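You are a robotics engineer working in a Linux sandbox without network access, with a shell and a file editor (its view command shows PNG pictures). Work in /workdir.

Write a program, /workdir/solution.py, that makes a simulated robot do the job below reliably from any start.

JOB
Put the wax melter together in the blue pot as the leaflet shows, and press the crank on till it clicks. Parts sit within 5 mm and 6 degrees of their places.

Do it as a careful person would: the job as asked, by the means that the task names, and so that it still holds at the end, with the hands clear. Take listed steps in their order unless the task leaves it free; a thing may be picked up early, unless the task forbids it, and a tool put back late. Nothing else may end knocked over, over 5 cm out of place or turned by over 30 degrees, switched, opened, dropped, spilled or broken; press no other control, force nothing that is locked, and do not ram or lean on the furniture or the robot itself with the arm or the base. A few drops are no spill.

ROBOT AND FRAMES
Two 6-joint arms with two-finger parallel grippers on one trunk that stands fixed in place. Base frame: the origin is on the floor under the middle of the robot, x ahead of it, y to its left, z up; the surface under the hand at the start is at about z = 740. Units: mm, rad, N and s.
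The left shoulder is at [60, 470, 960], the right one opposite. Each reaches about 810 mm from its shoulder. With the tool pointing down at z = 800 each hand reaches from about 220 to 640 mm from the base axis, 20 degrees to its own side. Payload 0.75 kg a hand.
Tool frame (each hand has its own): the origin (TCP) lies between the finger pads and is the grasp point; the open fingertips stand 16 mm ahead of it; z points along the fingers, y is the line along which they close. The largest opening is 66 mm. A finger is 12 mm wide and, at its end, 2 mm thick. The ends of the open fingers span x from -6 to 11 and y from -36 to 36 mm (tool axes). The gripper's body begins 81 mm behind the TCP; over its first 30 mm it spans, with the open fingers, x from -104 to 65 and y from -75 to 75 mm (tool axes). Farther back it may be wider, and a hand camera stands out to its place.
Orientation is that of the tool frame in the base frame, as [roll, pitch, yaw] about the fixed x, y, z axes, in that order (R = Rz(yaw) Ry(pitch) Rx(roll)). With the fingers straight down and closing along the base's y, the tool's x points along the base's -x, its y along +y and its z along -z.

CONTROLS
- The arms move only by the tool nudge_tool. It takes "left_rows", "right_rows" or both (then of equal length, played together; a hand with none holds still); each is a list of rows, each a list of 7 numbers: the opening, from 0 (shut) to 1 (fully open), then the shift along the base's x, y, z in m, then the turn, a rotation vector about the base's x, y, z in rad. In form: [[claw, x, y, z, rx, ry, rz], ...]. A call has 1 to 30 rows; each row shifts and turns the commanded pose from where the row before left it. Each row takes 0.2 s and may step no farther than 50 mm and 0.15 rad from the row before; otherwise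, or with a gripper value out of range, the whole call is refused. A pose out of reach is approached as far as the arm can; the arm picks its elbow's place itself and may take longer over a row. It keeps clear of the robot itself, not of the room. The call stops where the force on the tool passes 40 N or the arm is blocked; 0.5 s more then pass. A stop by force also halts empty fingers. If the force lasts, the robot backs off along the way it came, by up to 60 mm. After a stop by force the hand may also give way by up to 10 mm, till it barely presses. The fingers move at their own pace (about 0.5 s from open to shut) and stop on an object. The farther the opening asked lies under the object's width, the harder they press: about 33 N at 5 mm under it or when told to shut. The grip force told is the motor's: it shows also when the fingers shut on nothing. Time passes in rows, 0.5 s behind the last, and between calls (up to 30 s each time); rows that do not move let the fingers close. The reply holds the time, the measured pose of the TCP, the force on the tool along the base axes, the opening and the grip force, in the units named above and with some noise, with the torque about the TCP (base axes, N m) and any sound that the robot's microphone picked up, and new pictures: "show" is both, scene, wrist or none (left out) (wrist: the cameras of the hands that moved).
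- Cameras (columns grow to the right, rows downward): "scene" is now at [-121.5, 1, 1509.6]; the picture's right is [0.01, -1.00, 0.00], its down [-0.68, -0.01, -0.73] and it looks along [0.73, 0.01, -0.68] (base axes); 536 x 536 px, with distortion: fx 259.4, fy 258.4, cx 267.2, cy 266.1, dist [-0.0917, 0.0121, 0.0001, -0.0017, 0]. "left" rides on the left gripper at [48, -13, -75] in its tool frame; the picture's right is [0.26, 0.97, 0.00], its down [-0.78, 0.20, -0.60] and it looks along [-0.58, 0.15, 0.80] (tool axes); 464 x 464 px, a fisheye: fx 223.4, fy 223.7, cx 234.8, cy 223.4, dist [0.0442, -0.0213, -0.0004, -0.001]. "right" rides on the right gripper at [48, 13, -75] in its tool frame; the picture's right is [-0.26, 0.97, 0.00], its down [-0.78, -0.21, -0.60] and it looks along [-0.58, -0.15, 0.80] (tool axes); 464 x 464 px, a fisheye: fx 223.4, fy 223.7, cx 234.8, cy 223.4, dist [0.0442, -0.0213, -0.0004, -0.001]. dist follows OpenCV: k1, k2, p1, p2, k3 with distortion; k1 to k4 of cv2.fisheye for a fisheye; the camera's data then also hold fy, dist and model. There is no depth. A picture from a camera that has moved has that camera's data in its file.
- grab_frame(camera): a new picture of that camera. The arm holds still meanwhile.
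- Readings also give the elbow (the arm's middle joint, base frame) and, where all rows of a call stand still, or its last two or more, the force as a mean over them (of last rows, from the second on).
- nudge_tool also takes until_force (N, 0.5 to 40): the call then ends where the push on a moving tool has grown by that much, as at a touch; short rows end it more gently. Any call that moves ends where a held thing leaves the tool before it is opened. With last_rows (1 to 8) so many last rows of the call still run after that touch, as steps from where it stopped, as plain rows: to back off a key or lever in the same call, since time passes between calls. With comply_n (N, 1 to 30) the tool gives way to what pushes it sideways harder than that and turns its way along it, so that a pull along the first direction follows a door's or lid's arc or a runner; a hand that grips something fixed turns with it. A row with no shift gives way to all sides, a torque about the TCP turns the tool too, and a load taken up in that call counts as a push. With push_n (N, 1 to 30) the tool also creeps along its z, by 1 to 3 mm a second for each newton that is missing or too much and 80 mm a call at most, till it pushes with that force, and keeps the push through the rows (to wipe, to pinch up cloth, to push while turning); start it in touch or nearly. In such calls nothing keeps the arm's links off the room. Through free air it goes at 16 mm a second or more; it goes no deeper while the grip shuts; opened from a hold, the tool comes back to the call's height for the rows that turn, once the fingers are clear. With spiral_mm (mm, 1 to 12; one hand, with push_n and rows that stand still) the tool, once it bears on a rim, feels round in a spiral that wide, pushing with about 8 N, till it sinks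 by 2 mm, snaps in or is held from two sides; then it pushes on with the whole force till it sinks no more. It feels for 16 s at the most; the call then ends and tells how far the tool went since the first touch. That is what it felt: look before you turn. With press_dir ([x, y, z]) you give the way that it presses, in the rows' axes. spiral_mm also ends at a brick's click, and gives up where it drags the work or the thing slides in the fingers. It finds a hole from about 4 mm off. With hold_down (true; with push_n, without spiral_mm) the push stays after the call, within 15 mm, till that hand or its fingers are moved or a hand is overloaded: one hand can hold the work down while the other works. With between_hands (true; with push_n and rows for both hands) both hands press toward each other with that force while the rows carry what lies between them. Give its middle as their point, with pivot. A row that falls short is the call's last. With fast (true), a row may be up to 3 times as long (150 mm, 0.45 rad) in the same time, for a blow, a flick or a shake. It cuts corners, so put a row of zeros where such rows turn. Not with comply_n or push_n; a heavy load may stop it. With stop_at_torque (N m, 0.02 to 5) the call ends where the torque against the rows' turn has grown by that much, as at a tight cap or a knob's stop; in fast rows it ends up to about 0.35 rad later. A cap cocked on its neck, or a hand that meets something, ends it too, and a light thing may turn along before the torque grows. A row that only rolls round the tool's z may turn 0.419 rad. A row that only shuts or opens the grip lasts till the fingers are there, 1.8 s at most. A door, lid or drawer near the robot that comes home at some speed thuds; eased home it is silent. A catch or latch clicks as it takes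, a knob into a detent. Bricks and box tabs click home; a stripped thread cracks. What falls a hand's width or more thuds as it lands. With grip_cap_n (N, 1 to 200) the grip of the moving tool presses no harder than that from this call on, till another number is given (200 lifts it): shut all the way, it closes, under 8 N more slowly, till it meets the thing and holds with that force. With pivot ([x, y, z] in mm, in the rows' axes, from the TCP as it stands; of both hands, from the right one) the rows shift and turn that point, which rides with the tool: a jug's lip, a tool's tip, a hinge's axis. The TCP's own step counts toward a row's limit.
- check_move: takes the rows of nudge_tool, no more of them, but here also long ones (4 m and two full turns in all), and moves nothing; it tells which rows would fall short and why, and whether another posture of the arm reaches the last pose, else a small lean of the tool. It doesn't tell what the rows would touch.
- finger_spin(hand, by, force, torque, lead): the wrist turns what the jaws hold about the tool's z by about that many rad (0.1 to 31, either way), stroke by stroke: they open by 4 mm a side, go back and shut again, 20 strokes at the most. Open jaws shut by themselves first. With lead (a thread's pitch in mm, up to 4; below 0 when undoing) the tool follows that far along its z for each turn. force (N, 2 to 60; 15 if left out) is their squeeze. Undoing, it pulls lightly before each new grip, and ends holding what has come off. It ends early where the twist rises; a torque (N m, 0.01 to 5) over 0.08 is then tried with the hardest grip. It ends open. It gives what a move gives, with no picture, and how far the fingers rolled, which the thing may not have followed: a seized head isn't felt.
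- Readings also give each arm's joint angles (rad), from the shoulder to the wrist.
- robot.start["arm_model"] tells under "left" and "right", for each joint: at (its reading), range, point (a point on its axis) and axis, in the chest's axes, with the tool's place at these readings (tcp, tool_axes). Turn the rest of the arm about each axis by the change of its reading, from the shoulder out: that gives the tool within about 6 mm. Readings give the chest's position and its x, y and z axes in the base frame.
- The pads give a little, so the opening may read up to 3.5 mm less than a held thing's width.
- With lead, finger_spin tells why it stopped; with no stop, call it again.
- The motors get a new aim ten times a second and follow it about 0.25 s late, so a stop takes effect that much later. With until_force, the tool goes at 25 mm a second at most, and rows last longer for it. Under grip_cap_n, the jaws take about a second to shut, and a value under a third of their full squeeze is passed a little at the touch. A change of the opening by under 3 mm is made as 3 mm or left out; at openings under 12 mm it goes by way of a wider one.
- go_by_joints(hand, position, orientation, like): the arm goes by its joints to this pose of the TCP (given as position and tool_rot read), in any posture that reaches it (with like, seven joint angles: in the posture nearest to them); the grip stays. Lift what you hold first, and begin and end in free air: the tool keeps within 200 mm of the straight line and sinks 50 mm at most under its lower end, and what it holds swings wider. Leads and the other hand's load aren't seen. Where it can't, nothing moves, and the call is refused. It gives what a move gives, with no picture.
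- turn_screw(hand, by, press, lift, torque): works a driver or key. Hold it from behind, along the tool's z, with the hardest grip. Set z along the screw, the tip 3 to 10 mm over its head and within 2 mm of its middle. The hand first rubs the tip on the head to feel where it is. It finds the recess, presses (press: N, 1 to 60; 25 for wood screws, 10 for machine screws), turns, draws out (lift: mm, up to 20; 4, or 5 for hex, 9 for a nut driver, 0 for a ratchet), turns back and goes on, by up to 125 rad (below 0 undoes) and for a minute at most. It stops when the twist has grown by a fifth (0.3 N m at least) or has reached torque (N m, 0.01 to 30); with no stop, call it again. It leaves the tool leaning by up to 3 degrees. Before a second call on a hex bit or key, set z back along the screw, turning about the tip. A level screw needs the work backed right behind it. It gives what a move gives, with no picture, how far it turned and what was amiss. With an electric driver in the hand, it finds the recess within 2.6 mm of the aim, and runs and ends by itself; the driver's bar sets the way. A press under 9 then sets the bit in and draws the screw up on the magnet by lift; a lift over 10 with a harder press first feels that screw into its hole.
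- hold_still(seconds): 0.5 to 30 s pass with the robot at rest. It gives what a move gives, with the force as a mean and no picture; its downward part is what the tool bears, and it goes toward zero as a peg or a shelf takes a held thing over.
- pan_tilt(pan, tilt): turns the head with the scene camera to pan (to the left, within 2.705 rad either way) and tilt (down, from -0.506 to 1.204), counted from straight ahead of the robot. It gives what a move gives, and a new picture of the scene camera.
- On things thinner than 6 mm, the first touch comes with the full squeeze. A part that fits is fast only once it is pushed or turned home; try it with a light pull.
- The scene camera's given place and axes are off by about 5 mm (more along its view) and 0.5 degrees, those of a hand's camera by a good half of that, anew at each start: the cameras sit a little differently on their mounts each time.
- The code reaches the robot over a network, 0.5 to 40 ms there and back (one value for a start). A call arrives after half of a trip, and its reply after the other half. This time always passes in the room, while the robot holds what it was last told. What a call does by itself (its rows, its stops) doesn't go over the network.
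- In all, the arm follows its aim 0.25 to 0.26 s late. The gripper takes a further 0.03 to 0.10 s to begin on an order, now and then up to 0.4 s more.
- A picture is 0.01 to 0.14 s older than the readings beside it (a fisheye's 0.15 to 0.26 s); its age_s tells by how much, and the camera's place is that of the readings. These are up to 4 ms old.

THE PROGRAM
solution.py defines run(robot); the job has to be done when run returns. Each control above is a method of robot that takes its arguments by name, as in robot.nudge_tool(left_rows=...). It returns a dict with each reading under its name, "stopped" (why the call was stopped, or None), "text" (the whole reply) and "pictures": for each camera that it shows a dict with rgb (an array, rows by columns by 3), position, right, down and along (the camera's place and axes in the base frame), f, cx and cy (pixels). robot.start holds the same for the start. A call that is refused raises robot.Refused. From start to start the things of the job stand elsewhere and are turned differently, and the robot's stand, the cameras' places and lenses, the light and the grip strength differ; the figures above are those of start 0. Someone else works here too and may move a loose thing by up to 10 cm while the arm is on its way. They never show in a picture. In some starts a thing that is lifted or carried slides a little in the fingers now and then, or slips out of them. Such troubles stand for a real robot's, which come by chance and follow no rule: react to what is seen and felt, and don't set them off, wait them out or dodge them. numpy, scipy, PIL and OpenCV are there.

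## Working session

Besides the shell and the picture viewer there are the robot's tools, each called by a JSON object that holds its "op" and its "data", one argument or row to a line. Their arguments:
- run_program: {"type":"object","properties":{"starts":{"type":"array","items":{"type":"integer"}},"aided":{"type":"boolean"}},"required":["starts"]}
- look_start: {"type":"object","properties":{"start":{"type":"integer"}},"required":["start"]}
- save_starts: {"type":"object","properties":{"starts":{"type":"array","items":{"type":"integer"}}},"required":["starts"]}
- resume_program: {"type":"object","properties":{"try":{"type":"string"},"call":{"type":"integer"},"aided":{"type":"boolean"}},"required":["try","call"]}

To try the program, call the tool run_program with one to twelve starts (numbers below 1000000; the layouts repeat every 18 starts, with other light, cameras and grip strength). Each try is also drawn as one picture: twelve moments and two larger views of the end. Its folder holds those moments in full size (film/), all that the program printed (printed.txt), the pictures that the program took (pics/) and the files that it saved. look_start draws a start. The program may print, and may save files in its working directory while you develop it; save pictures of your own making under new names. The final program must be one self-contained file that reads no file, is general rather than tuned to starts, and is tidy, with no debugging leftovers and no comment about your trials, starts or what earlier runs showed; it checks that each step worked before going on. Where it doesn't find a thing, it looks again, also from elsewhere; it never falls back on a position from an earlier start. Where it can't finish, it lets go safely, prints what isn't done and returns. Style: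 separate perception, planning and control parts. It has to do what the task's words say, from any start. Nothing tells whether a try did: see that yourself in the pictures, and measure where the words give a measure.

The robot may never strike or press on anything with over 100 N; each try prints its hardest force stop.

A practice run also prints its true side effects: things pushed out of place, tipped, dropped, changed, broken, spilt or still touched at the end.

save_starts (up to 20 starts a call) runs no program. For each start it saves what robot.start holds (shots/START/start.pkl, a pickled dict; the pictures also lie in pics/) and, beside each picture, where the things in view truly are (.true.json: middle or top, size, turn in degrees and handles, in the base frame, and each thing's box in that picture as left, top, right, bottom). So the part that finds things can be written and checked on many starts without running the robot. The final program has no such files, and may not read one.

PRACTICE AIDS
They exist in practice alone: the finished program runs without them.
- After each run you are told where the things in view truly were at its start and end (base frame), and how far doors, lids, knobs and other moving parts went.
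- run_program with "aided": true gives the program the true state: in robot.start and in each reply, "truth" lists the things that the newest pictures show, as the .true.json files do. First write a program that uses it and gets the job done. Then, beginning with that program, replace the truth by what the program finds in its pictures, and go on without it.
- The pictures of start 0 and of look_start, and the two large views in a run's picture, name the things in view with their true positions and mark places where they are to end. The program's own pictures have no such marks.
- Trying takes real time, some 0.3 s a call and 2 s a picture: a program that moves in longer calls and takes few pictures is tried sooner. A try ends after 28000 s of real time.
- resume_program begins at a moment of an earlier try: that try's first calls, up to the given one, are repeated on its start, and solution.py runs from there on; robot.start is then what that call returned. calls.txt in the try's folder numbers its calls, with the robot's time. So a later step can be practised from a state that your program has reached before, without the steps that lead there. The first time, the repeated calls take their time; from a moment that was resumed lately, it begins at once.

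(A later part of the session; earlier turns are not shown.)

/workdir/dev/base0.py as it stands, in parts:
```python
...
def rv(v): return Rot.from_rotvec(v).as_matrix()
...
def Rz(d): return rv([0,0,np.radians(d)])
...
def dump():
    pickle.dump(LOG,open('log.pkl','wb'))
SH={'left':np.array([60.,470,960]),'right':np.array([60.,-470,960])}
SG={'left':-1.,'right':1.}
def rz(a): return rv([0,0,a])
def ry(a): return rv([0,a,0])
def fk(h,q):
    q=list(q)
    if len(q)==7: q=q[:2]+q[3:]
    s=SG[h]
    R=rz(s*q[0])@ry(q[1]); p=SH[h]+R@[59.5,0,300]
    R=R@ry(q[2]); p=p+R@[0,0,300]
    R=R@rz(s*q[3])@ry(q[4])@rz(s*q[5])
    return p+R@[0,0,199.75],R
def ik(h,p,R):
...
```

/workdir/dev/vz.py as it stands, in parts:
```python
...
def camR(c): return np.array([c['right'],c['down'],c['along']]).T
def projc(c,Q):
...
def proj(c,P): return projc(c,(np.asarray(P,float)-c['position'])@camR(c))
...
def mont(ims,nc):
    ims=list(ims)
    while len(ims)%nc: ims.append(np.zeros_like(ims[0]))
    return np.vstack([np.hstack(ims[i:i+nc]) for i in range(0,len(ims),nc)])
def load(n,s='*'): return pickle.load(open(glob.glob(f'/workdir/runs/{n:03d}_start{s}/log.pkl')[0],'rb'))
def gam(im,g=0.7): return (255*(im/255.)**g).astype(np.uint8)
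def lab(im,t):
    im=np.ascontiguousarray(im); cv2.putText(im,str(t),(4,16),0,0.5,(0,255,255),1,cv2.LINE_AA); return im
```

View /workdir/m0.png

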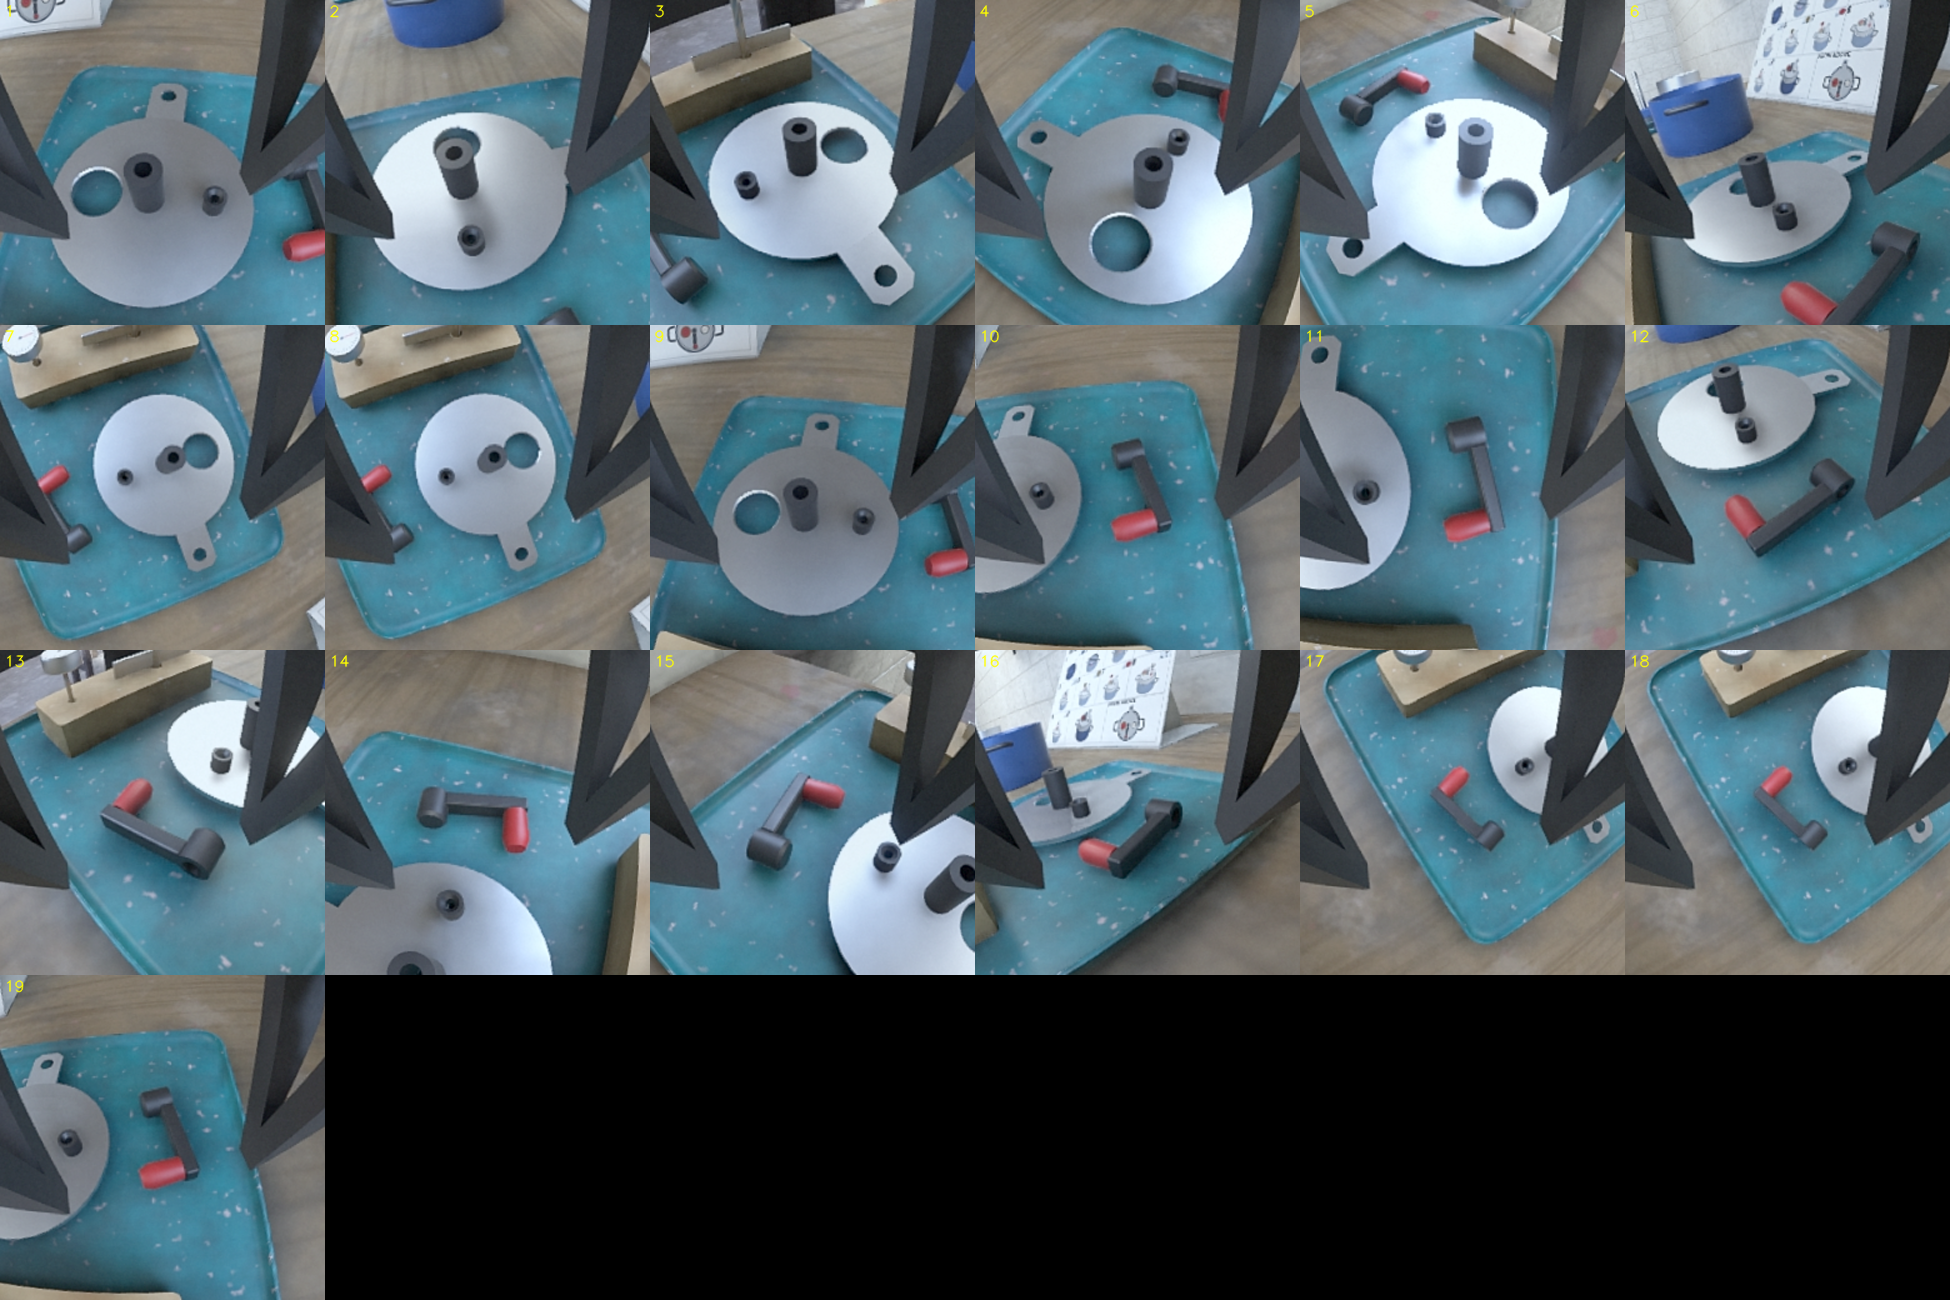

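View /workdir/m1.png

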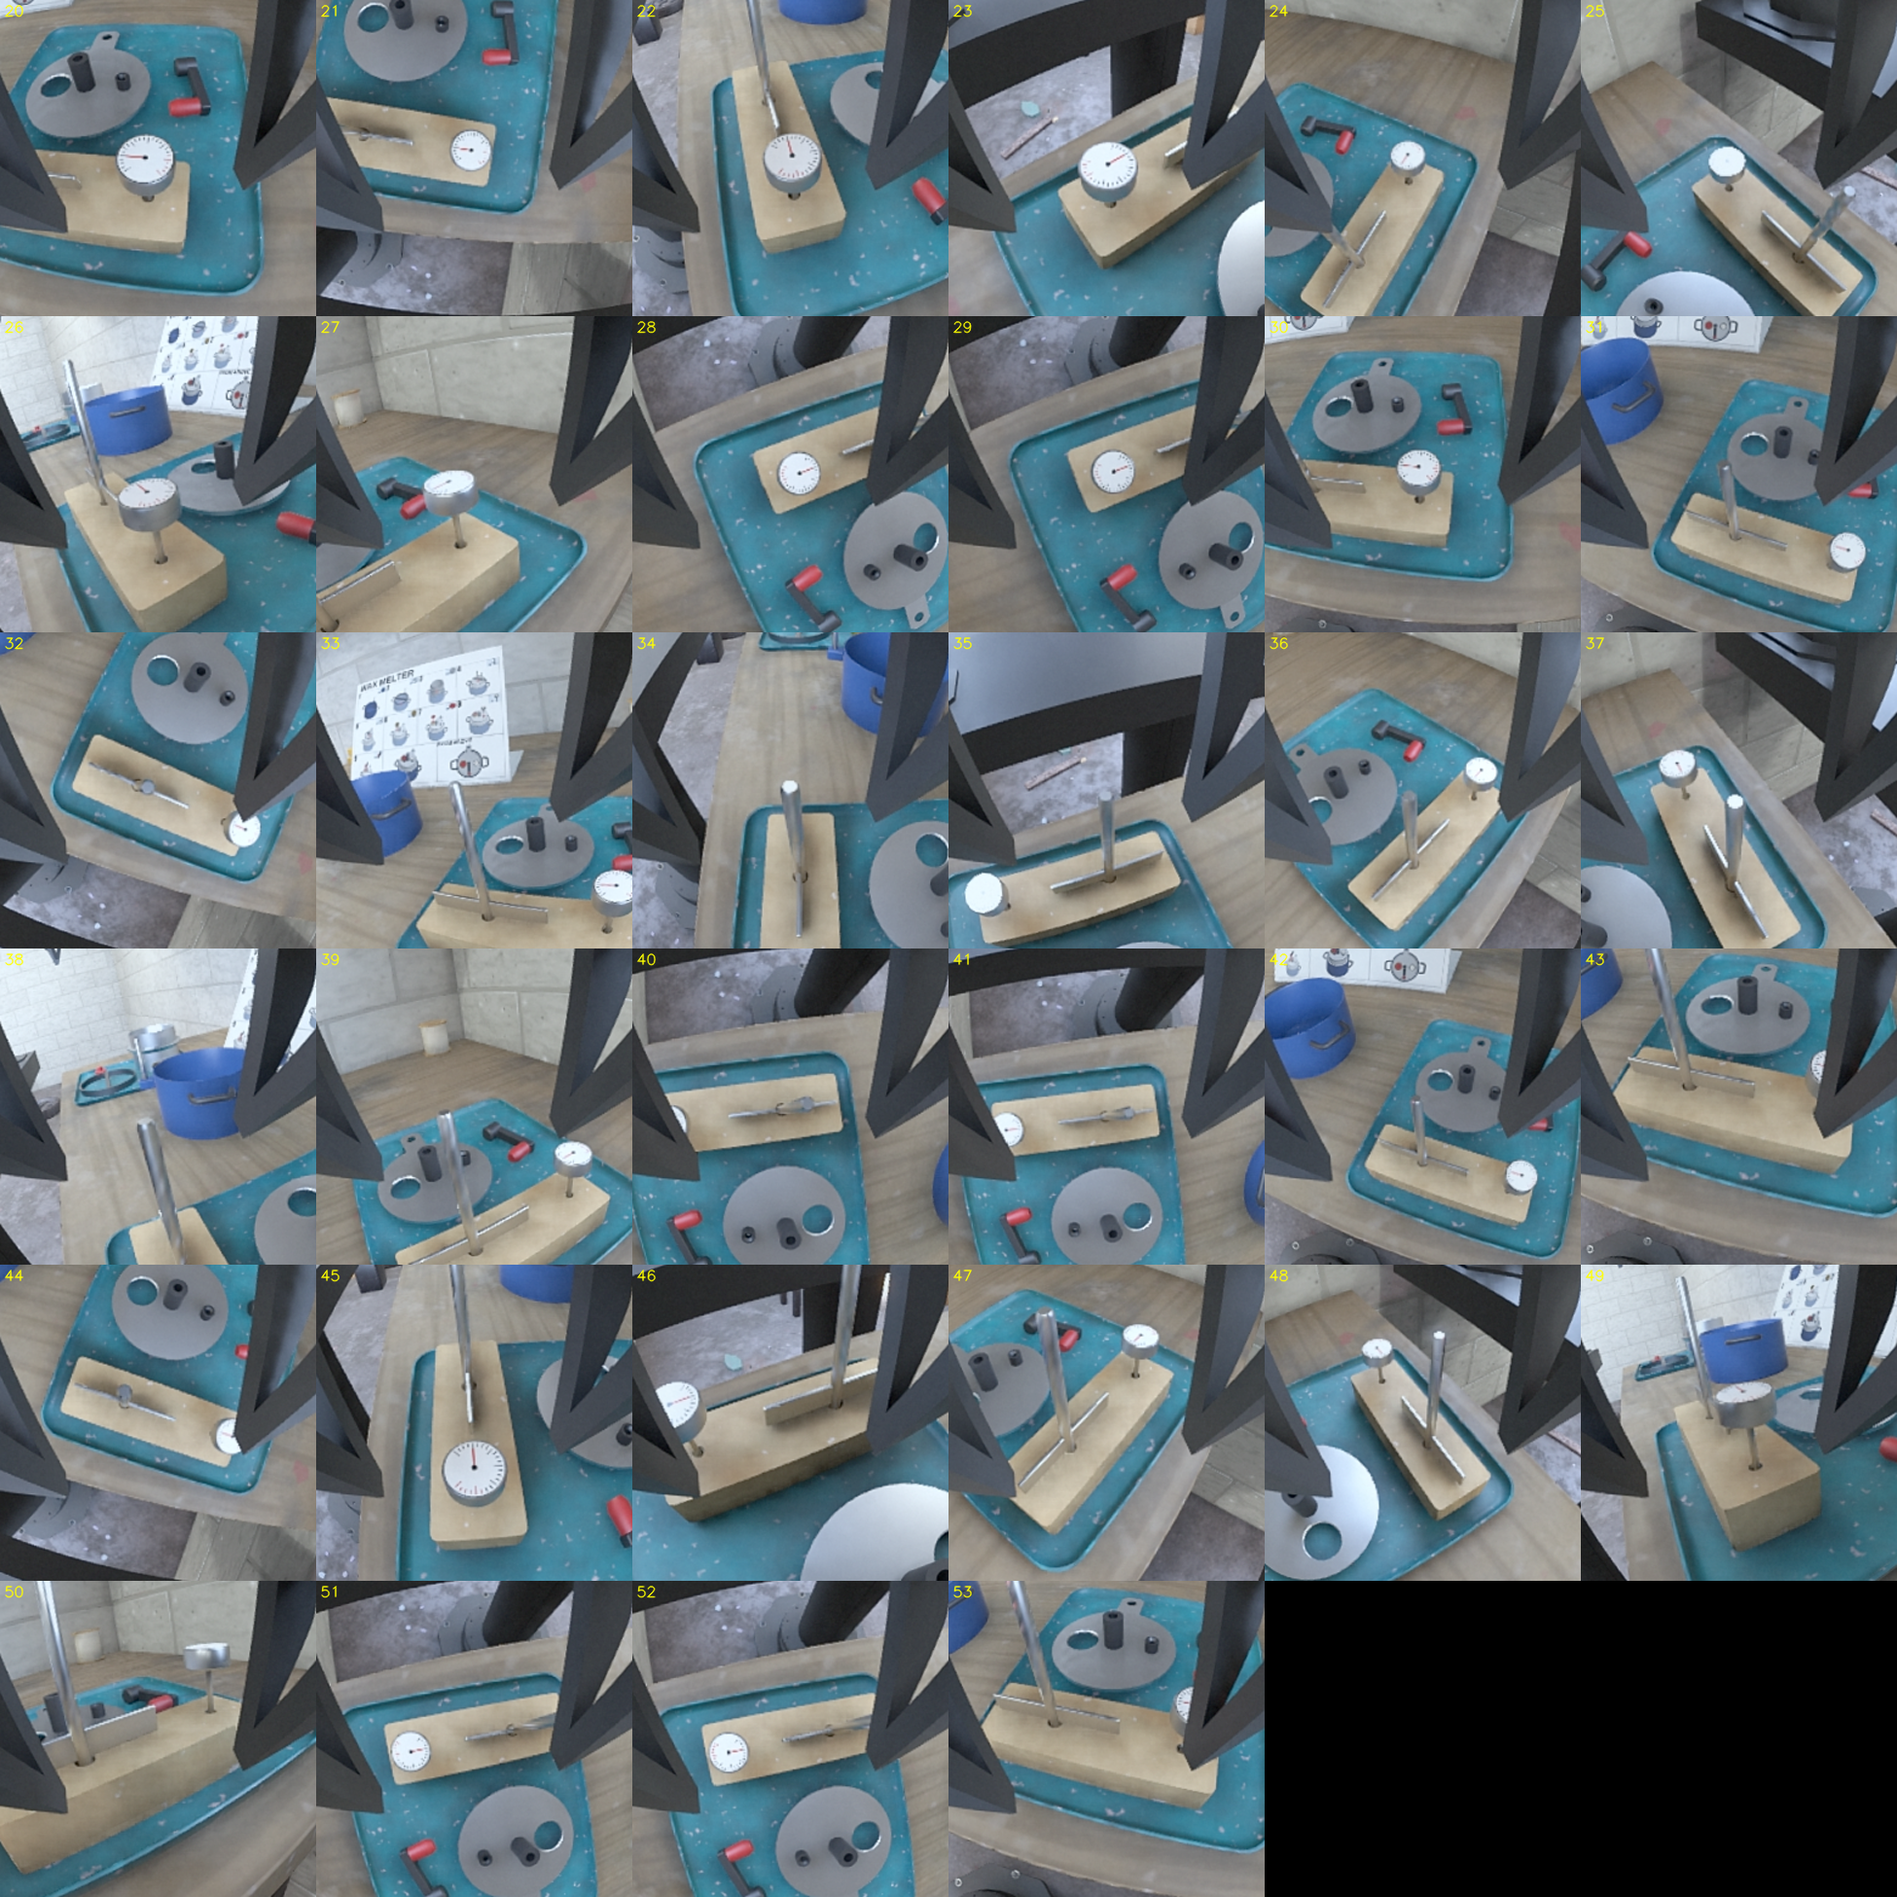

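View /workdir/m2.png

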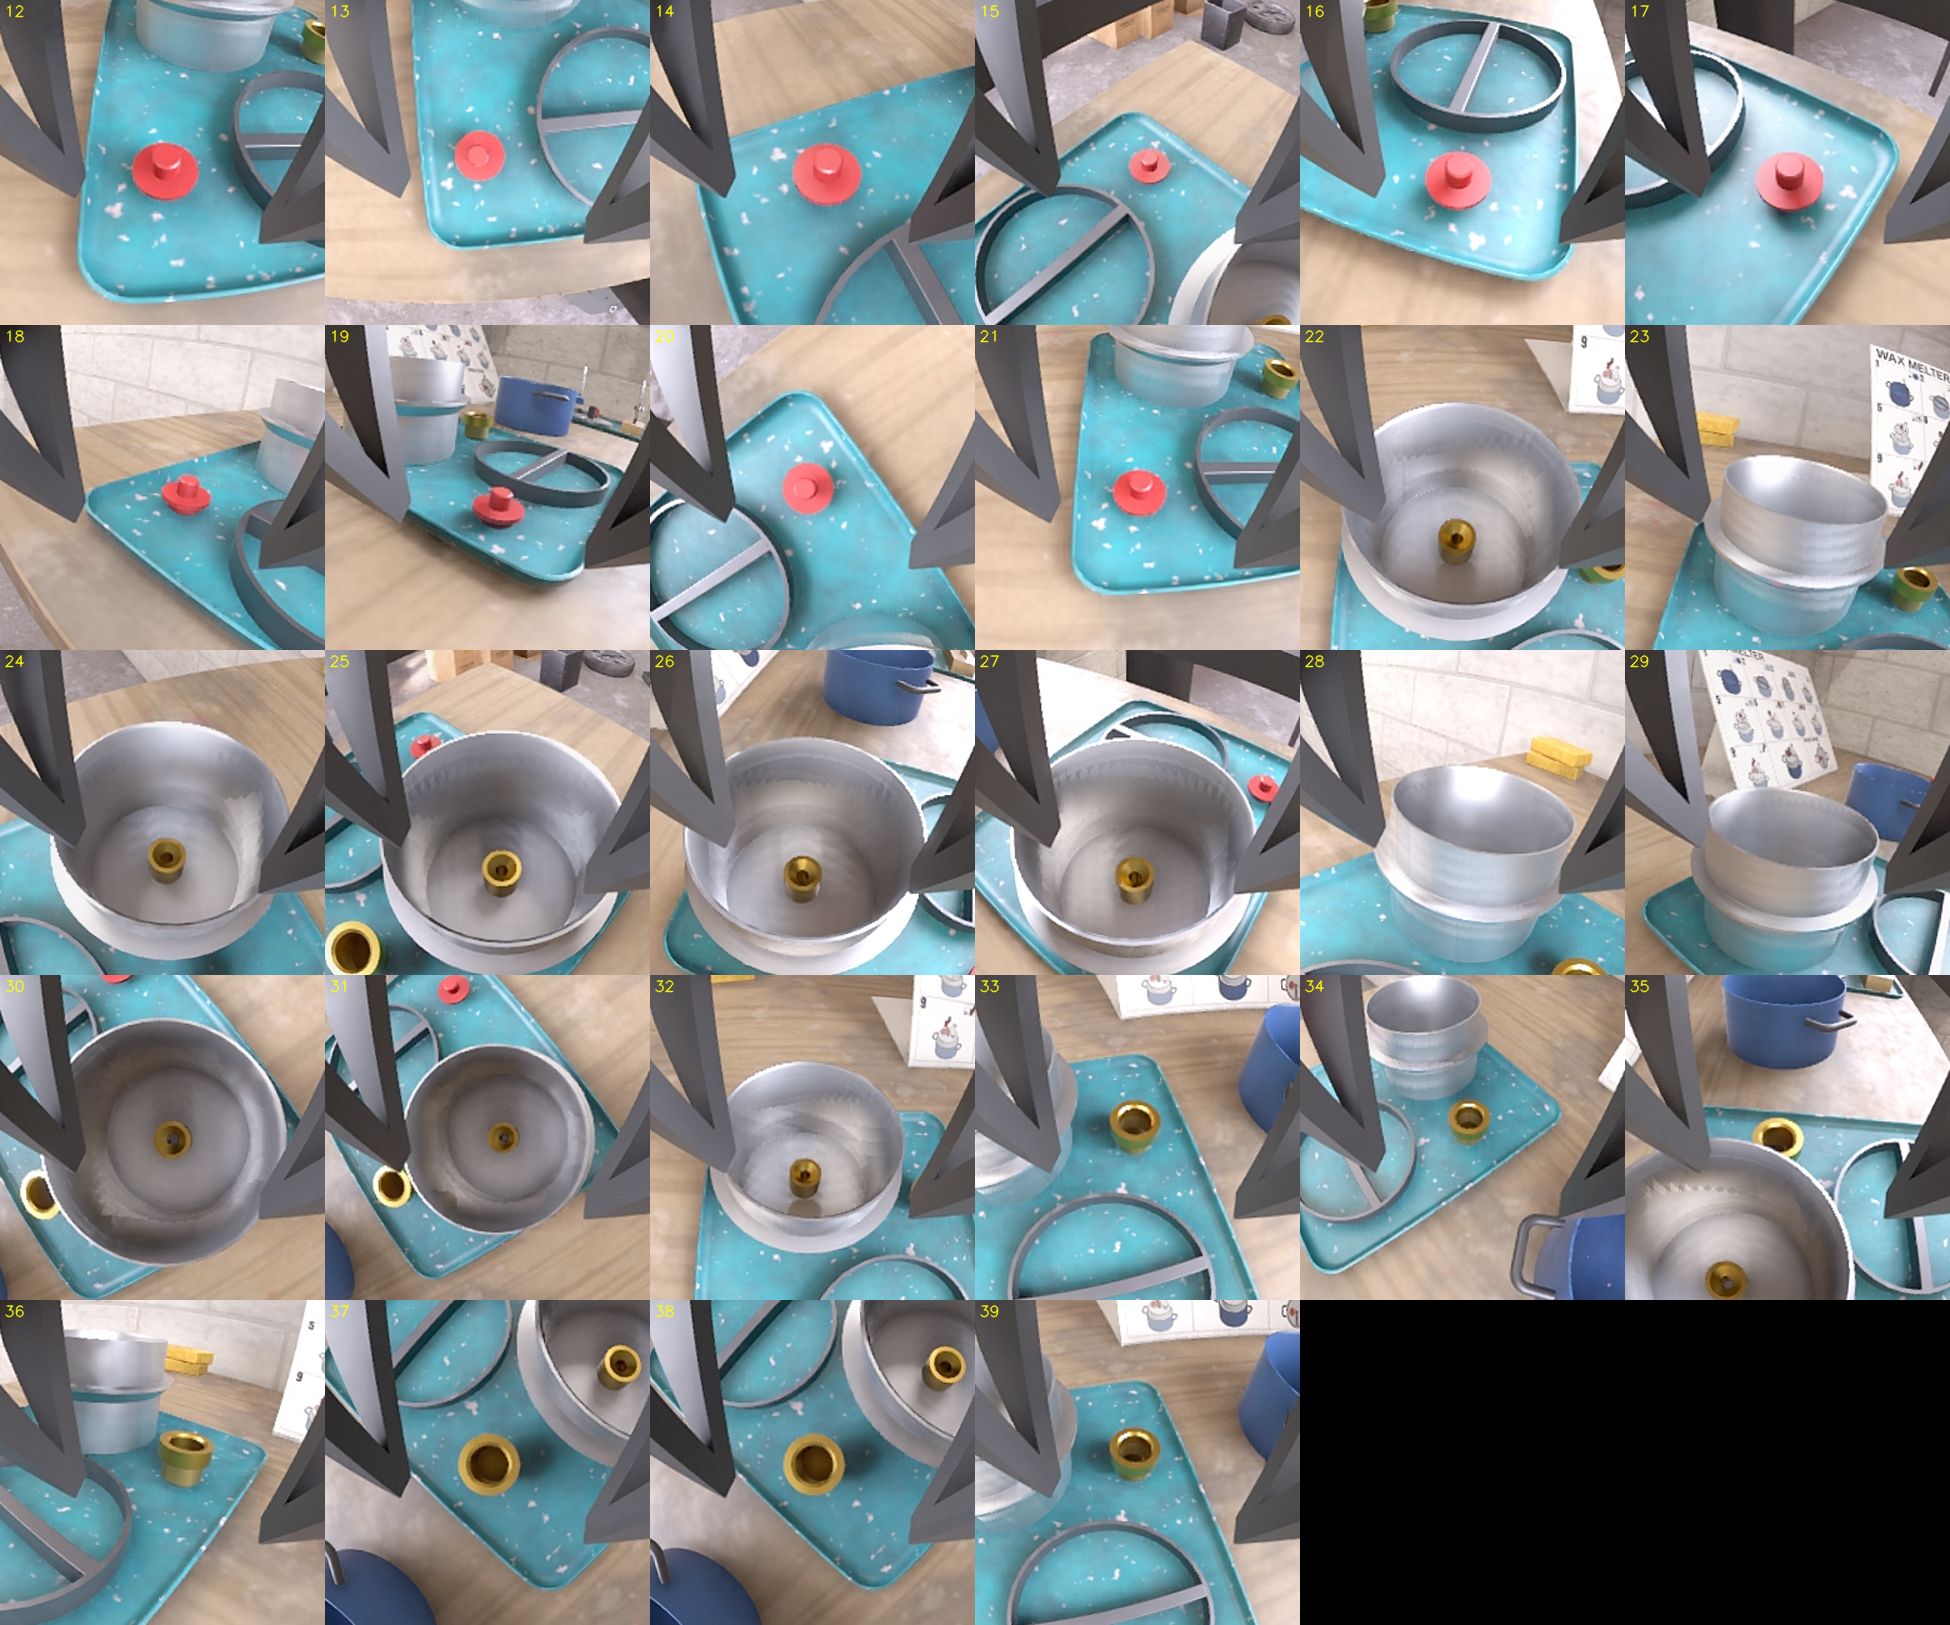

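```bash
cd /workdir/dev; python3 -c "
from vz import *
L=load(4,3)
def cr(i,x,y,r=20):
    o=L[i]; im=gam(o['pictures'][o['cam']]['rgb'][::-1,::-1,::-1])
    x=int(100+x/1.25); y=int(120+y/1.25)
    return lab(cv2.resize(im[y-r:y+r,x-r:x+r],(280,280),interpolation=cv2.INTER_LANCZOS4),i)
k=1950/1932
C=[(34,804-644,805-644),(35,1127-966,820-644),(37,1767-1610,820-644),(32,150,802-644),(38,150,1150-966),(47,1064-966,1342-1288),(33,465-322,805-644)]
ims=[cr(i,x*k,y*k,14) for i,x,y in C]+[cr(6,1895-1625,245,26),cr(12,1830-1625,482-325,26),cr(13,200,855-650,26),cr(16,1162-975,818-650,26),cr(15,887-650,857-650),cr(11,1367-1300,492-325),cr(4,1153-975,170,26),cr(3,885-650,275,26)]
cv2.imwrite('../m0.png',mont(ims,5))
"
cat > sfm.py <<'EOF'
from vz import *
import sys
from scipy.spatial.transform import Rotation as Rot
from scipy.optimize import least_squares
import scipy.sparse as sp, scipy.sparse.linalg as spl
def fingermask(cs):
    S=np.array([cv2.cvtColor(c['rgb'],cv2.COLOR_RGB2HSV)[...,1]*1.0*c['rgb'].max(2)/255 for c in cs])
    m=(np.percentile(S,90,axis=0)>22).astype(np.uint8)
    return cv2.erode(cv2.morphologyEx(m,cv2.MORPH_CLOSE,np.ones((5,5))),np.ones((13,13)))
def sfm(cs):
    mask=fingermask(cs)
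    sift=cv2.SIFT_create(1500,3,0.008,12)
    F=[]
    for c in cs:
        o=np.array([*c['position'][:2],744.]); s=1.5; n=1000
        u,v=np.meshgrid((np.arange(n)-n/2)/s,(np.arange(n)-n/2)/s)
        P=o+np.stack([u,-v,0*u],-1); m=proj(c,P).astype(np.float32)
        g=cv2.remap(gam(c['rgb'][...,0].copy()),m[...,0],m[...,1],cv2.INTER_CUBIC)
        k=cv2.remap(mask,m[...,0],m[...,1],cv2.INTER_NEAREST)
        k[np.hypot(u,v)>2.2*(c['position'][2]-744)]=0
        kp=sift.detect(g,k); seen=set(); kk=[]
        for p in kp:
            if p.pt in seen or p.size>12 or p.size<2.5: continue
            seen.add(p.pt); p.angle=0; p.size=7; p.octave=(1<<8)|0; kk.append(p)
        if len(kk)<3: F.append((np.zeros((0,3)),np.zeros((0,2)),np.zeros((0,128),np.float32))); continue
        kk,d=sift.compute(g,kk)
        q=np.array([p.pt for p in kk])-0.25; X=o+np.c_[(q[:,0]-n/2)/s,-(q[:,1]-n/2)/s,0*q[:,0]]
        d=np.sqrt(d/(d.sum(1,keepdims=True)+1e-6))
        F.append((X,proj(c,X),d))
    par={}
    def find(a):
        while par.setdefault(a,a)!=a: par[a]=par[par[a]]; a=par[a]
        return a
    for i in range(len(cs)):
        for j in range(i):
            if min(len(F[i][0]),len(F[j][0]))<10: continue
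            S=F[i][2]@F[j][2].T
            S[np.abs(F[i][0][:,None,0]-F[j][0][None,:,0])>70]=0;S[np.abs(F[i][0][:,None,1]-F[j][0][None,:,1])>70]=0
            b=S.argmax(1); a=np.nonzero((S.argmax(0)[b]==np.arange(len(b)))&(S.max(1)>0.9))[0]; b=b[a]
            if len(a)<12: continue
            H,inl=cv2.findHomography(F[i][0][a,:2],F[j][0][b,:2],cv2.RANSAC,1.2)
            if H is None or inl.sum()<12: continue
            for x,y in zip(a[inl[:,0]>0],b[inl[:,0]>0]): par[find((i,x))]=find((j,y))
    T={}
    for k in list(par): T.setdefault(find(k),[]).append(k)
    T=[t for t in T.values() if len(t)>=3 and len({i for i,_ in t})==len(t)]
    ci=np.array([i for t in T for i,_ in t]); pi=np.array([n for n,t in enumerate(T) for _ in t]); uv=np.array([F[i][1][k] for t in T for i,k in t])
    X=np.array([np.mean([F[i][0][k] for i,k in t],0) for t in T])
    col=np.array([np.median([cv2.blur(cs[i]['rgb'][max(0,int(F[i][1][k][1])-6):int(F[i][1][k][1])+7,max(0,int(F[i][1][k][0])-6):int(F[i][1][k][0])+7],(1,1)).mean((0,1)) for i,k in t],0) for t in T])
    z0=np.where(col[:,2]>col[:,0],744.,740.)
    R0=np.array([Rot.from_matrix(camR(c)).as_matrix() for c in cs]); p0=np.array([c['position'] for c in cs]); N=len(cs); M=len(X)
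    def res(C,X):
        R=Rot.from_rotvec(C[:,3:]).as_matrix()@R0
        return projc(cs[0],np.einsum('ni,nij->nj',X[pi]-(p0+C[:,:3])[ci],R[ci]))-uv
    C=np.zeros((N,6))
    for it in range(40):
        r=res(C,X); sc=max(0.4,20*0.75**it); w=1/np.sqrt(1+(r**2).sum(1)/sc**2)/sc
        rows=[];cols=[];vals=[]; n=len(r)
        for k in range(9):
            e=1e-5; C2=C.copy(); X2=X.copy()
            if k<6: C2[:,k]+=e
            else: X2[:,k-6]+=e
            d=(res(C2,X2)-r)/e*w[:,None]
            for a in range(2): rows.append(2*np.arange(n)+a); cols.append(6*ci+k if k<6 else 6*N+3*pi+k-6); vals.append(d[:,a])
        J=sp.csr_matrix((np.concatenate(vals),(np.concatenate(rows),np.concatenate(cols))),shape=(2*n,6*N+3*M))
        pw=np.r_[np.tile([1/30.]*3+[1/.3]*3,N),np.c_[np.full((M,2),1e-4),2/np.sqrt(1+((X[:,2]-z0)/.5)**2)].ravel()]**2
        pr=np.r_[C.ravel(),np.c_[np.zeros((M,2)),X[:,2]-z0].ravel()]
        d=spl.spsolve((J.T@J+sp.diags(pw)).tocsc(),-(J.T@(r*w[:,None]).ravel()+pw*pr))
        C+=d[:6*N].reshape(N,6); X+=d[6*N:].reshape(M,3)
    r=np.linalg.norm(res(C,X),axis=1); print('pts',M,'obs',len(r),'med',np.median(r),'z',np.median(X[z0>742,2]),np.median(X[z0<742,2]))
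    return C,np.bincount(ci[r<1],minlength=N),X
if __name__=='__main__':
    n,s=int(sys.argv[1]),sys.argv[2]
    L=load(n,s); I=[i for i,o in enumerate(L) if o['cam']!='scene']
    cs=[L[i]['pictures'][L[i]['cam']] for i in I]
    C,cnt,X=sfm(cs)
    pickle.dump((I,C,cnt,X),open(f'sfm_{n}_{s}.pkl','wb'))
EOF
time python3 sfm.py 4 3 & python3 sfm.py 4 10; wait
python3 -c "
from vz import *
from base0 import *
np.set_printoptions(precision=1)
L=load(4,3); I,C,cnt,X=pickle.load(open('sfm_4_3.pkl','rb'))
for i,c,n in list(zip(I,C,cnt))[:32]:
    o=L[i]['read']; h=L[i]['cam']; R=Rot.from_euler('xyz',o[h+'_tool_rot']).as_matrix()
    p=np.array(o[h+'_position']); pc=L[i]['pictures'][h]['position']
    print(i,n,np.array(o[h+'_joint angles'])[[0,1,3,4,5,6]],'dTCP',pc+c[:3]+rv(c[3:])@(p-pc)-p,'rot base',np.degrees(c[3:]),'tool',np.degrees(R.T@c[3:]))
"
```

```text
pts 614 obs 3908 med 0.17595393463096515 z 744.0093745741658 740.0041372911198
pts 988 obs 5754 med 0.282155610054945 z 743.9995047881916 740.0013951097692
1 94 [0.4 0.4 1.8 0.  0.9 0. ] dTCP [-0.4  3.6 -1.6] rot base [ 1.2  2.1 -1.8] tool [-2.   1.4  1.8]
2 47 [ 0.3  0.5  1.7  0.   1.  -1.3] dTCP [-2.9  9.4 -1.2] rot base [ 1.7  2.1 -1.6] tool [-2.  -1.9  1.6]
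3 41 [ 0.3  0.6  1.4 -0.   1.1 -2.5] dTCP [-8.5  9.8 -0.8] rot base [ 1.6  2.3 -1.5] tool [ 0.9 -2.7  1.4]
4 55 [ 0.5  0.5  1.6 -0.   1.   1.3] dTCP [-5.4 -0.8 -1.6] rot base [ 0.9  2.1 -1.7] tool [0.9 2.1 1.7]
5 31 [ 0.5  0.7  1.4 -0.   1.1  2.5] dTCP [-10.5   2.2  -1.1] rot base [ 1.1  2.5 -1.5] tool [ 2.7 -0.1  1.4]
6 22 [-0.   0.3  2.1  0.8  0.8 -1.9] dTCP [ 5.6 10.3  3.9] rot base [ 2.9  1.6 -1.3] tool [-1.4 -2.4  2.2]
7 112 [ 0.5  0.2  2.  -0.7  0.6 -2. ] dTCP [-5.9  1.3 -7.9] rot base [ 1.4  1.7 -2.5] tool [-0.4 -2.   2.7]
8 99 [ 0.5  0.2  2.  -0.7  0.6 -2. ] dTCP [-5.9  0.6 -7.9] rot base [ 1.6  1.8 -2.3] tool [-0.2 -2.   2.7]
9 96 [0.5 0.4 1.8 0.  1.  0. ] dTCP [-0.4  3.2 -1.6] rot base [ 1.2  2.2 -1.8] tool [-2.   1.4  1.8]
10 89 [0.3 0.3 2.  0.  0.8 0. ] dTCP [ 1.4  3.5 -1.9] rot base [ 1.5  1.9 -1.9] tool [-1.9  1.5  1.9]
11 50 [0.2 0.8 1.2 0.  1.7 0. ] dTCP [ 0.1  6.  -0.8] rot base [ 1.1  1.9 -1.2] tool [-1.9  1.6  0.2]
12 41 [ 0.1  0.4  1.9  0.   0.9 -1.3] dTCP [ 0.6 10.9 -1.5] rot base [ 1.7  1.8 -1.9] tool [-2.  -1.5  1.9]
13 49 [ 0.1  0.5  1.7 -0.   1.  -2.5] dTCP [-5.6 11.6 -1.2] rot base [ 1.9  2.  -1.8] tool [ 0.8 -2.7  1.7]
14 55 [ 0.4  0.4  1.8 -0.   0.9  1.4] dTCP [-4.7  0.4 -2. ] rot base [ 1.2  1.9 -1.9] tool [1.  2.  1.9]
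15 55 [ 0.3  0.6  1.6 -0.   1.   2.5] dTCP [-9.   4.8 -1.1] rot base [ 1.5  2.2 -1.7] tool [ 2.7 -0.1  1.6]
16 24 [-0.2  0.3  2.2  0.9  0.7 -2.1] dTCP [ 9.2 10.   3.8] rot base [ 3.   1.1 -1.4] tool [-1.3 -2.2  2.3]
17 150 [ 0.4  0.   2.2 -0.8  0.6 -1.9] dTCP [-4.2  2.3 -7.7] rot base [ 1.5  1.4 -2.6] tool [-0.6 -1.8  2.7]
18 154 [ 0.4  0.   2.2 -0.8  0.6 -1.9] dTCP [-4.2  2.  -7.7] rot base [ 1.6  1.4 -2.5] tool [-0.5 -1.8  2.6]
19 87 [0.3 0.3 2.  0.  0.8 0. ] dTCP [ 1.5  3.8 -1.7] rot base [ 1.5  1.9 -2. ] tool [-1.9  1.5  2. ]
20 69 [ 0.4 -0.   2.3  0.   0.8 -0. ] dTCP [ 1.6  2.6 -2. ] rot base [ 1.1  2.  -2. ] tool [-1.8  1.4  2. ]
21 154 [0.4 0.3 1.8 0.  1.7 0. ] dTCP [-0.2  2.2 -2.9] rot base [ 1.   1.7 -1.1] tool [-1.9  1.2  0. ]
22 26 [ 0.3  0.   2.3  0.   0.9 -1.3] dTCP [  3.3  21.6 -11.4] rot base [ 0.3  0.4 -5.5] tool [-0.3 -0.5  5.5]
23 32 [ 0.3  0.1  2.2 -0.   0.9 -2.5] dTCP [ 0.6  5.4 -0.3] rot base [ 2.7  5.5 -2. ] tool [ 0.9 -6.2  1.9]
24 83 [ 0.7 -0.1  2.1 -0.   1.1  1.5] dTCP [-4.6 -3.9 -2.6] rot base [ 0.8  2.3 -1.4] tool [1.2 2.1 1.4]
25 89 [ 0.5  0.1  1.8 -0.   1.2  2.6] dTCP [-8.7  1.3 -1.9] rot base [ 1.1  2.7 -1.5] tool [ 2.9 -0.3  1.4]
26 36 [-0.1  0.   2.5  0.9  0.7 -2.1] dTCP [8.  8.9 4.3] rot base [ 3.1  1.4 -1.4] tool [-1.3 -2.6  2.4]
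27 17 [ 1.   0.   2.5 -0.8  0.7  2.1] dTCP [  1.2 -11.8   0.1] rot base [ 0.7  0.9 -2.4] tool [1.  1.1 2.2]
28 143 [ 0.6 -0.3  2.5 -0.8  0.6 -1.8] dTCP [-4.  -0.8 -7.8] rot base [ 1.1  1.5 -2.5] tool [-0.7 -1.7  2.6]
29 130 [ 0.6 -0.3  2.5 -0.8  0.6 -1.8] dTCP [-4.2 -0.9 -7.7] rot base [ 1.1  1.5 -2.5] tool [-0.7 -1.7  2.6]
30 54 [ 0.4 -0.2  2.4  0.   0.9  0. ] dTCP [ 1.4  2.1 -2.1] rot base [ 1.4  2.1 -1.7] tool [-2.   1.4  1.8]
31 69 [ 0.6 -0.1  2.1  0.   1.1 -0. ] dTCP [-0.7  1.8 -2.2] rot base [ 1.1  2.3 -1.4] tool [-2.2  1.2  1.5]
32 16 [0.6 0.4 1.5 0.  1.8 0. ] dTCP [  7.2 -66.6   1.3] rot base [10.3  3.7  7.9] tool [ -4.1  -2.8 -12.6]
real	1m18.815s
user	1m29.275s
sys	0m3.753s
```

View /workdir/m0.png

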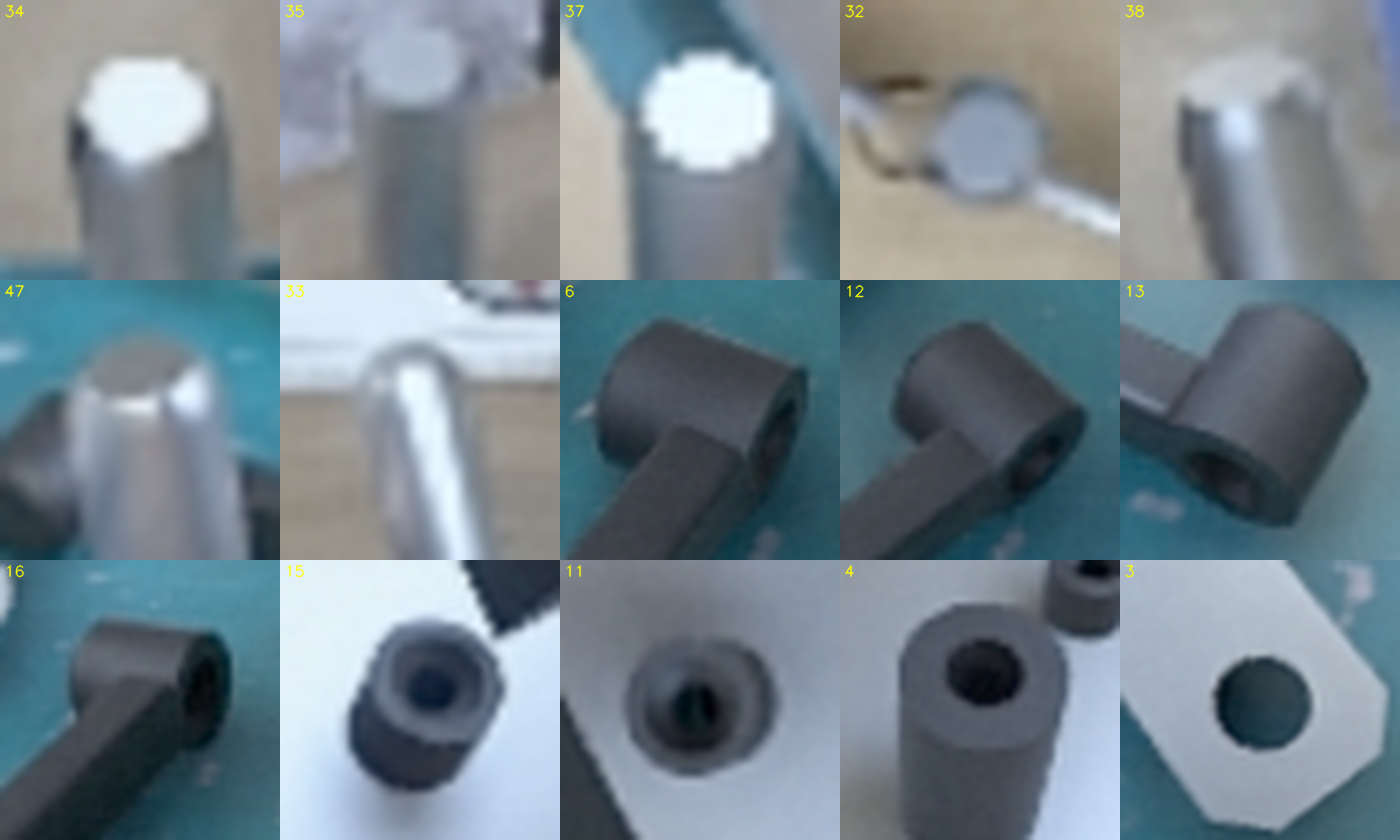

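```bash
cd /workdir/dev; cat > fitk.py <<'EOF'
from vz import *
from base0 import *
from scipy.optimize import least_squares
np.set_printoptions(precision=2)
def frames(h,q):
    s=SG[h]; A=[];P=[]
    R=np.eye(3); A.append(R[:,2]*s);P.append(SH[h]); R=rz(s*q[0]); A.append(R[:,1]);P.append(SH[h])
    R=R@ry(q[1]); p=SH[h]+R@[59.5,0,300]; A.append(R[:,1]);P.append(p)
    R=R@ry(q[2]); p=p+R@[0,0,300]; A.append(R[:,2]*s);P.append(p)
    R=R@rz(s*q[3]); A.append(R[:,1]);P.append(p); R=R@ry(q[4]); A.append(R[:,2]*s);P.append(p); R=R@rz(s*q[5])
    return np.array(A),np.array(P),p+R@[0,0,199.75],R
def grav(h,q):
    A,P,p,R=frames(h,q)
    ms=[(1,0.8,P[1]+0.7*(P[2]-P[1])),(2,0.73,(P[2]+P[3])/2),(4,0.75,P[3]+R[:,2]*90)]
    t=np.zeros(6)
    for j0,m,c in ms:
        for j in range(j0+1): t[j]+=A[j]@np.cross(c-P[j],[0,0,-9.81*m])/1000
    return t
if __name__=='__main__':
  for st in (3,10):
    L=load(4,st); I,C,cnt,X=pickle.load(open(f'sfm_4_{st}.pkl','rb'))
    D=[]
    for i,c,n in zip(I,C,cnt):
        if n<36: continue
        h=L[i]['cam']; o=L[i]['read']; cam=L[i]['pictures'][h]
        R=Rot.from_euler('xyz',o[h+'_tool_rot']).as_matrix(); p=np.array(o[h+'_position'])
        q=ik(h,p,R); qc=ik(h,*L[i]['cmd'])
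        D.append((q,cam['position']+c[:3],rv(c[3:])@camR(cam),R.T@(cam['position']-p),R.T@camR(cam),grav(h,q),qc-q,i))
    tc=np.mean([d[3] for d in D],0); Rc=Rot.from_matrix([d[4] for d in D]).mean().as_matrix(); print(tc,Rc.round(4).tolist(),np.std([d[3] for d in D],0))
    def res(x,use):
        x=x*use; r=[]
        for q,pc,Rw,_,_,g,e,i in D:
            p,R=fk(h,q+np.radians(x[:6]+x[16:22]*g+x[22:28]*np.tanh(g/0.05)+x[28:34]*np.tanh(e/0.003)))
            P=p+R@(tc+x[6:9]); Q=R@rv(np.radians(x[9:12]))@Rc
            c0=np.array([430,300*-SG[h],742]); G=Rz(x[14])
            r.append(np.r_[c0+G@(pc-c0)*(1+x[15]/100)+[x[12],x[13],x[34]]-P,np.degrees(Rot.from_matrix(G@Rw@Q.T).as_rotvec())*3])
        return np.r_[np.ravel(r),x*0.02]
    for nm,ix in (('offs',range(16)),('offs+z',[*range(16),34]),('sag',[*range(22),34]),('sag+play',[*range(28),34]),('all',range(35))):
        use=np.zeros(35); use[list(ix)]=1
        s=least_squares(res,np.zeros(35),args=(use,),loss='soft_l1',f_scale=.5); x=s.x
        r=s.fun[:-35].reshape(-1,6)
        print(st,nm,'mad',np.median(np.abs(r),0)*1.48,'\n  off',x[:6],'cam',x[6:12],'gauge',x[12:16],x[34].round(1),'\n  sag',x[16:22],'play',x[22:28],'bl',x[28:34])
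EOF
python3 fitk.py
```

```text
[ 48.09  13.05 -74.39] [[-0.2567, -0.7755, -0.5768], [0.9665, -0.2057, -0.1536], [0.0004, -0.5969, 0.8023]] [0.18 0.16 0.13]
3 offs mad [0.43 0.37 0.4  0.32 0.3  0.31] 
  off [-0.19 -0.01 -0.02  2.4   1.41  0.33] cam [-3.63 -1.53  0.5  -0.03 -0.16  0.79] gauge [-1.73 -0.89 -0.86  0.84] -1.6 
  sag [ 0.18 -0.24  1.8   0.16 -1.69 -0.04] play [2.7  0.18 0.09 0.37 0.98 0.04] bl [-1.63  3.12 -0.47 -4.94 -0.03 -0.52]
3 offs+z mad [0.41 0.39 0.26 0.29 0.31 0.24] 
  off [-0.4  -0.07 -0.11  2.4   1.56  0.31] cam [-3.63 -1.54 -0.05 -0.02 -0.17  0.8 ] gauge [-1.08 -2.23 -1.06  0.76] 1.5 
  sag [ 0.17 -3.14  8.82  3.49  7.97 -2.07] play [11.03 -2.07 -7.05 -7.08  3.69 -2.78] bl [  2.84   6.67  -4.03  17.96  -0.14 -10.85]
3 sag mad [0.41 0.4  0.3  0.26 0.28 0.24] 
  off [-0.48 -0.23  0.36  2.41  1.62  0.32] cam [-3.64 -1.53 -0.4  -0.02 -0.18  0.78] gauge [-1.07 -2.82 -1.15  0.83] 2.1 
  sag [ 0.    0.02 -0.16  0.03 -0.19 -0.  ] play [ 55.69  -0.27 -30.37 -24.29  28.34  -4.12] bl [ -0.69  28.62 -15.63  86.56   9.69 -34.33]
3 sag+play mad [0.44 0.35 0.3  0.26 0.28 0.21] 
  off [-0.5  -0.12  0.16  2.41  1.61  0.33] cam [-3.63 -1.49 -0.4  -0.04 -0.18  0.76] gauge [-1.08 -2.95 -1.15  0.82] 2.1 
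  sag [-0.    0.02 -0.15 -1.39 -0.05 -0.  ] play [ 0.   -0.12  0.16  0.32 -0.05  0.  ] bl [  0.45  -6.29 -12.18  53.29   4.92 -19.79]
3 all mad [0.39 0.36 0.25 0.28 0.31 0.21] 
  off [-0.63 -0.12  0.15  2.41  1.57  0.31] cam [-3.64 -1.52 -0.5  -0.05 -0.19  0.76] gauge [-0.76 -3.77 -1.27  0.81] 2.1 
  sag [ 0.    0.02 -0.13 -1.5  -0.01 -0.  ] play [ 0.   -0.12  0.15  0.34 -0.07  0.  ] bl [ 0.02  0.01 -0.02  0.   -0.02  0.01]
[ 50.04 -13.53 -74.24] [[0.2562, -0.7756, -0.5769], [0.9666, 0.2056, 0.1529], [0.0, -0.5968, 0.8024]] [0.18 0.17 0.16]
10 offs mad [0.4  0.25 0.28 0.21 0.21 0.16] 
  off [-0.47 -0.11  0.    3.19 -0.05 -1.78] cam [-6.86  4.84  1.37 -0.06 -0.09 -0.8 ] gauge [ 2.1   0.35 -0.1   1.4 ] 1.2 
  sag [-3.04 -1.69  6.4   4.07 -0.28  1.65] play [-3.8   0.06 -0.05  5.29 -0.15  4.28] bl [1.74 1.47 3.51 3.48 6.83 1.53]
10 offs+z mad [0.31 0.25 0.24 0.18 0.2  0.16] 
  off [-0.5  -0.21  0.03  3.18  0.02 -1.77] cam [-6.91  4.84  0.93 -0.05 -0.09 -0.8 ] gauge [ 1.94  0.66 -0.07  1.32] 1.2 
  sag [ 3.19 -1.46 -6.34 -0.39  0.42  1.12] play [-4.29  0.33  1.61 -4.73 -1.21  1.89] bl [-1.44 -1.29 -1.14 -5.21  2.79  1.01]
10 sag mad [0.3  0.26 0.27 0.21 0.18 0.17] 
  off [-0.44 -0.27  0.09  3.17  0.04 -1.76] cam [-6.89  4.83  0.66 -0.05 -0.09 -0.81] gauge [ 1.8   0.34 -0.11  1.34] 1.5 
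  sag [-0.    0.01 -0.03 -0.33 -0.21 -0.  ] play [-35.23   0.59  15.67 -30.46  -7.08  13.74] bl [ -3.1  -10.14  -3.7  -34.58  13.15  20.79]
10 sag+play mad [0.3  0.28 0.26 0.19 0.19 0.17] 
  off [-0.42 -0.13  0.05  3.18  0.05 -1.75] cam [-6.88  4.8   0.67 -0.03 -0.1  -0.8 ] gauge [ 1.79  0.16 -0.14  1.36] 1.5 
  sag [ 0.    0.01 -0.04 -1.13 -0.54  0.  ] play [ 0.   -0.13  0.05  0.18  0.09 -0.  ] bl [  1.65  -6.36   7.33 -15.1    4.2   16.65]
10 all mad [0.3  0.25 0.25 0.18 0.17 0.14] 
  off [-0.39 -0.11  0.05  3.18  0.04 -1.74] cam [-6.89  4.76  0.66 -0.03 -0.1  -0.77] gauge [ 1.69 -0.07 -0.17  1.37] 1.4 
  sag [ 0.    0.   -0.04 -1.09 -0.53 -0.  ] play [ 0.   -0.11  0.05  0.16  0.09  0.  ] bl [-0.01 -0.01  0.01 -0.    0.01 -0.  ]
```

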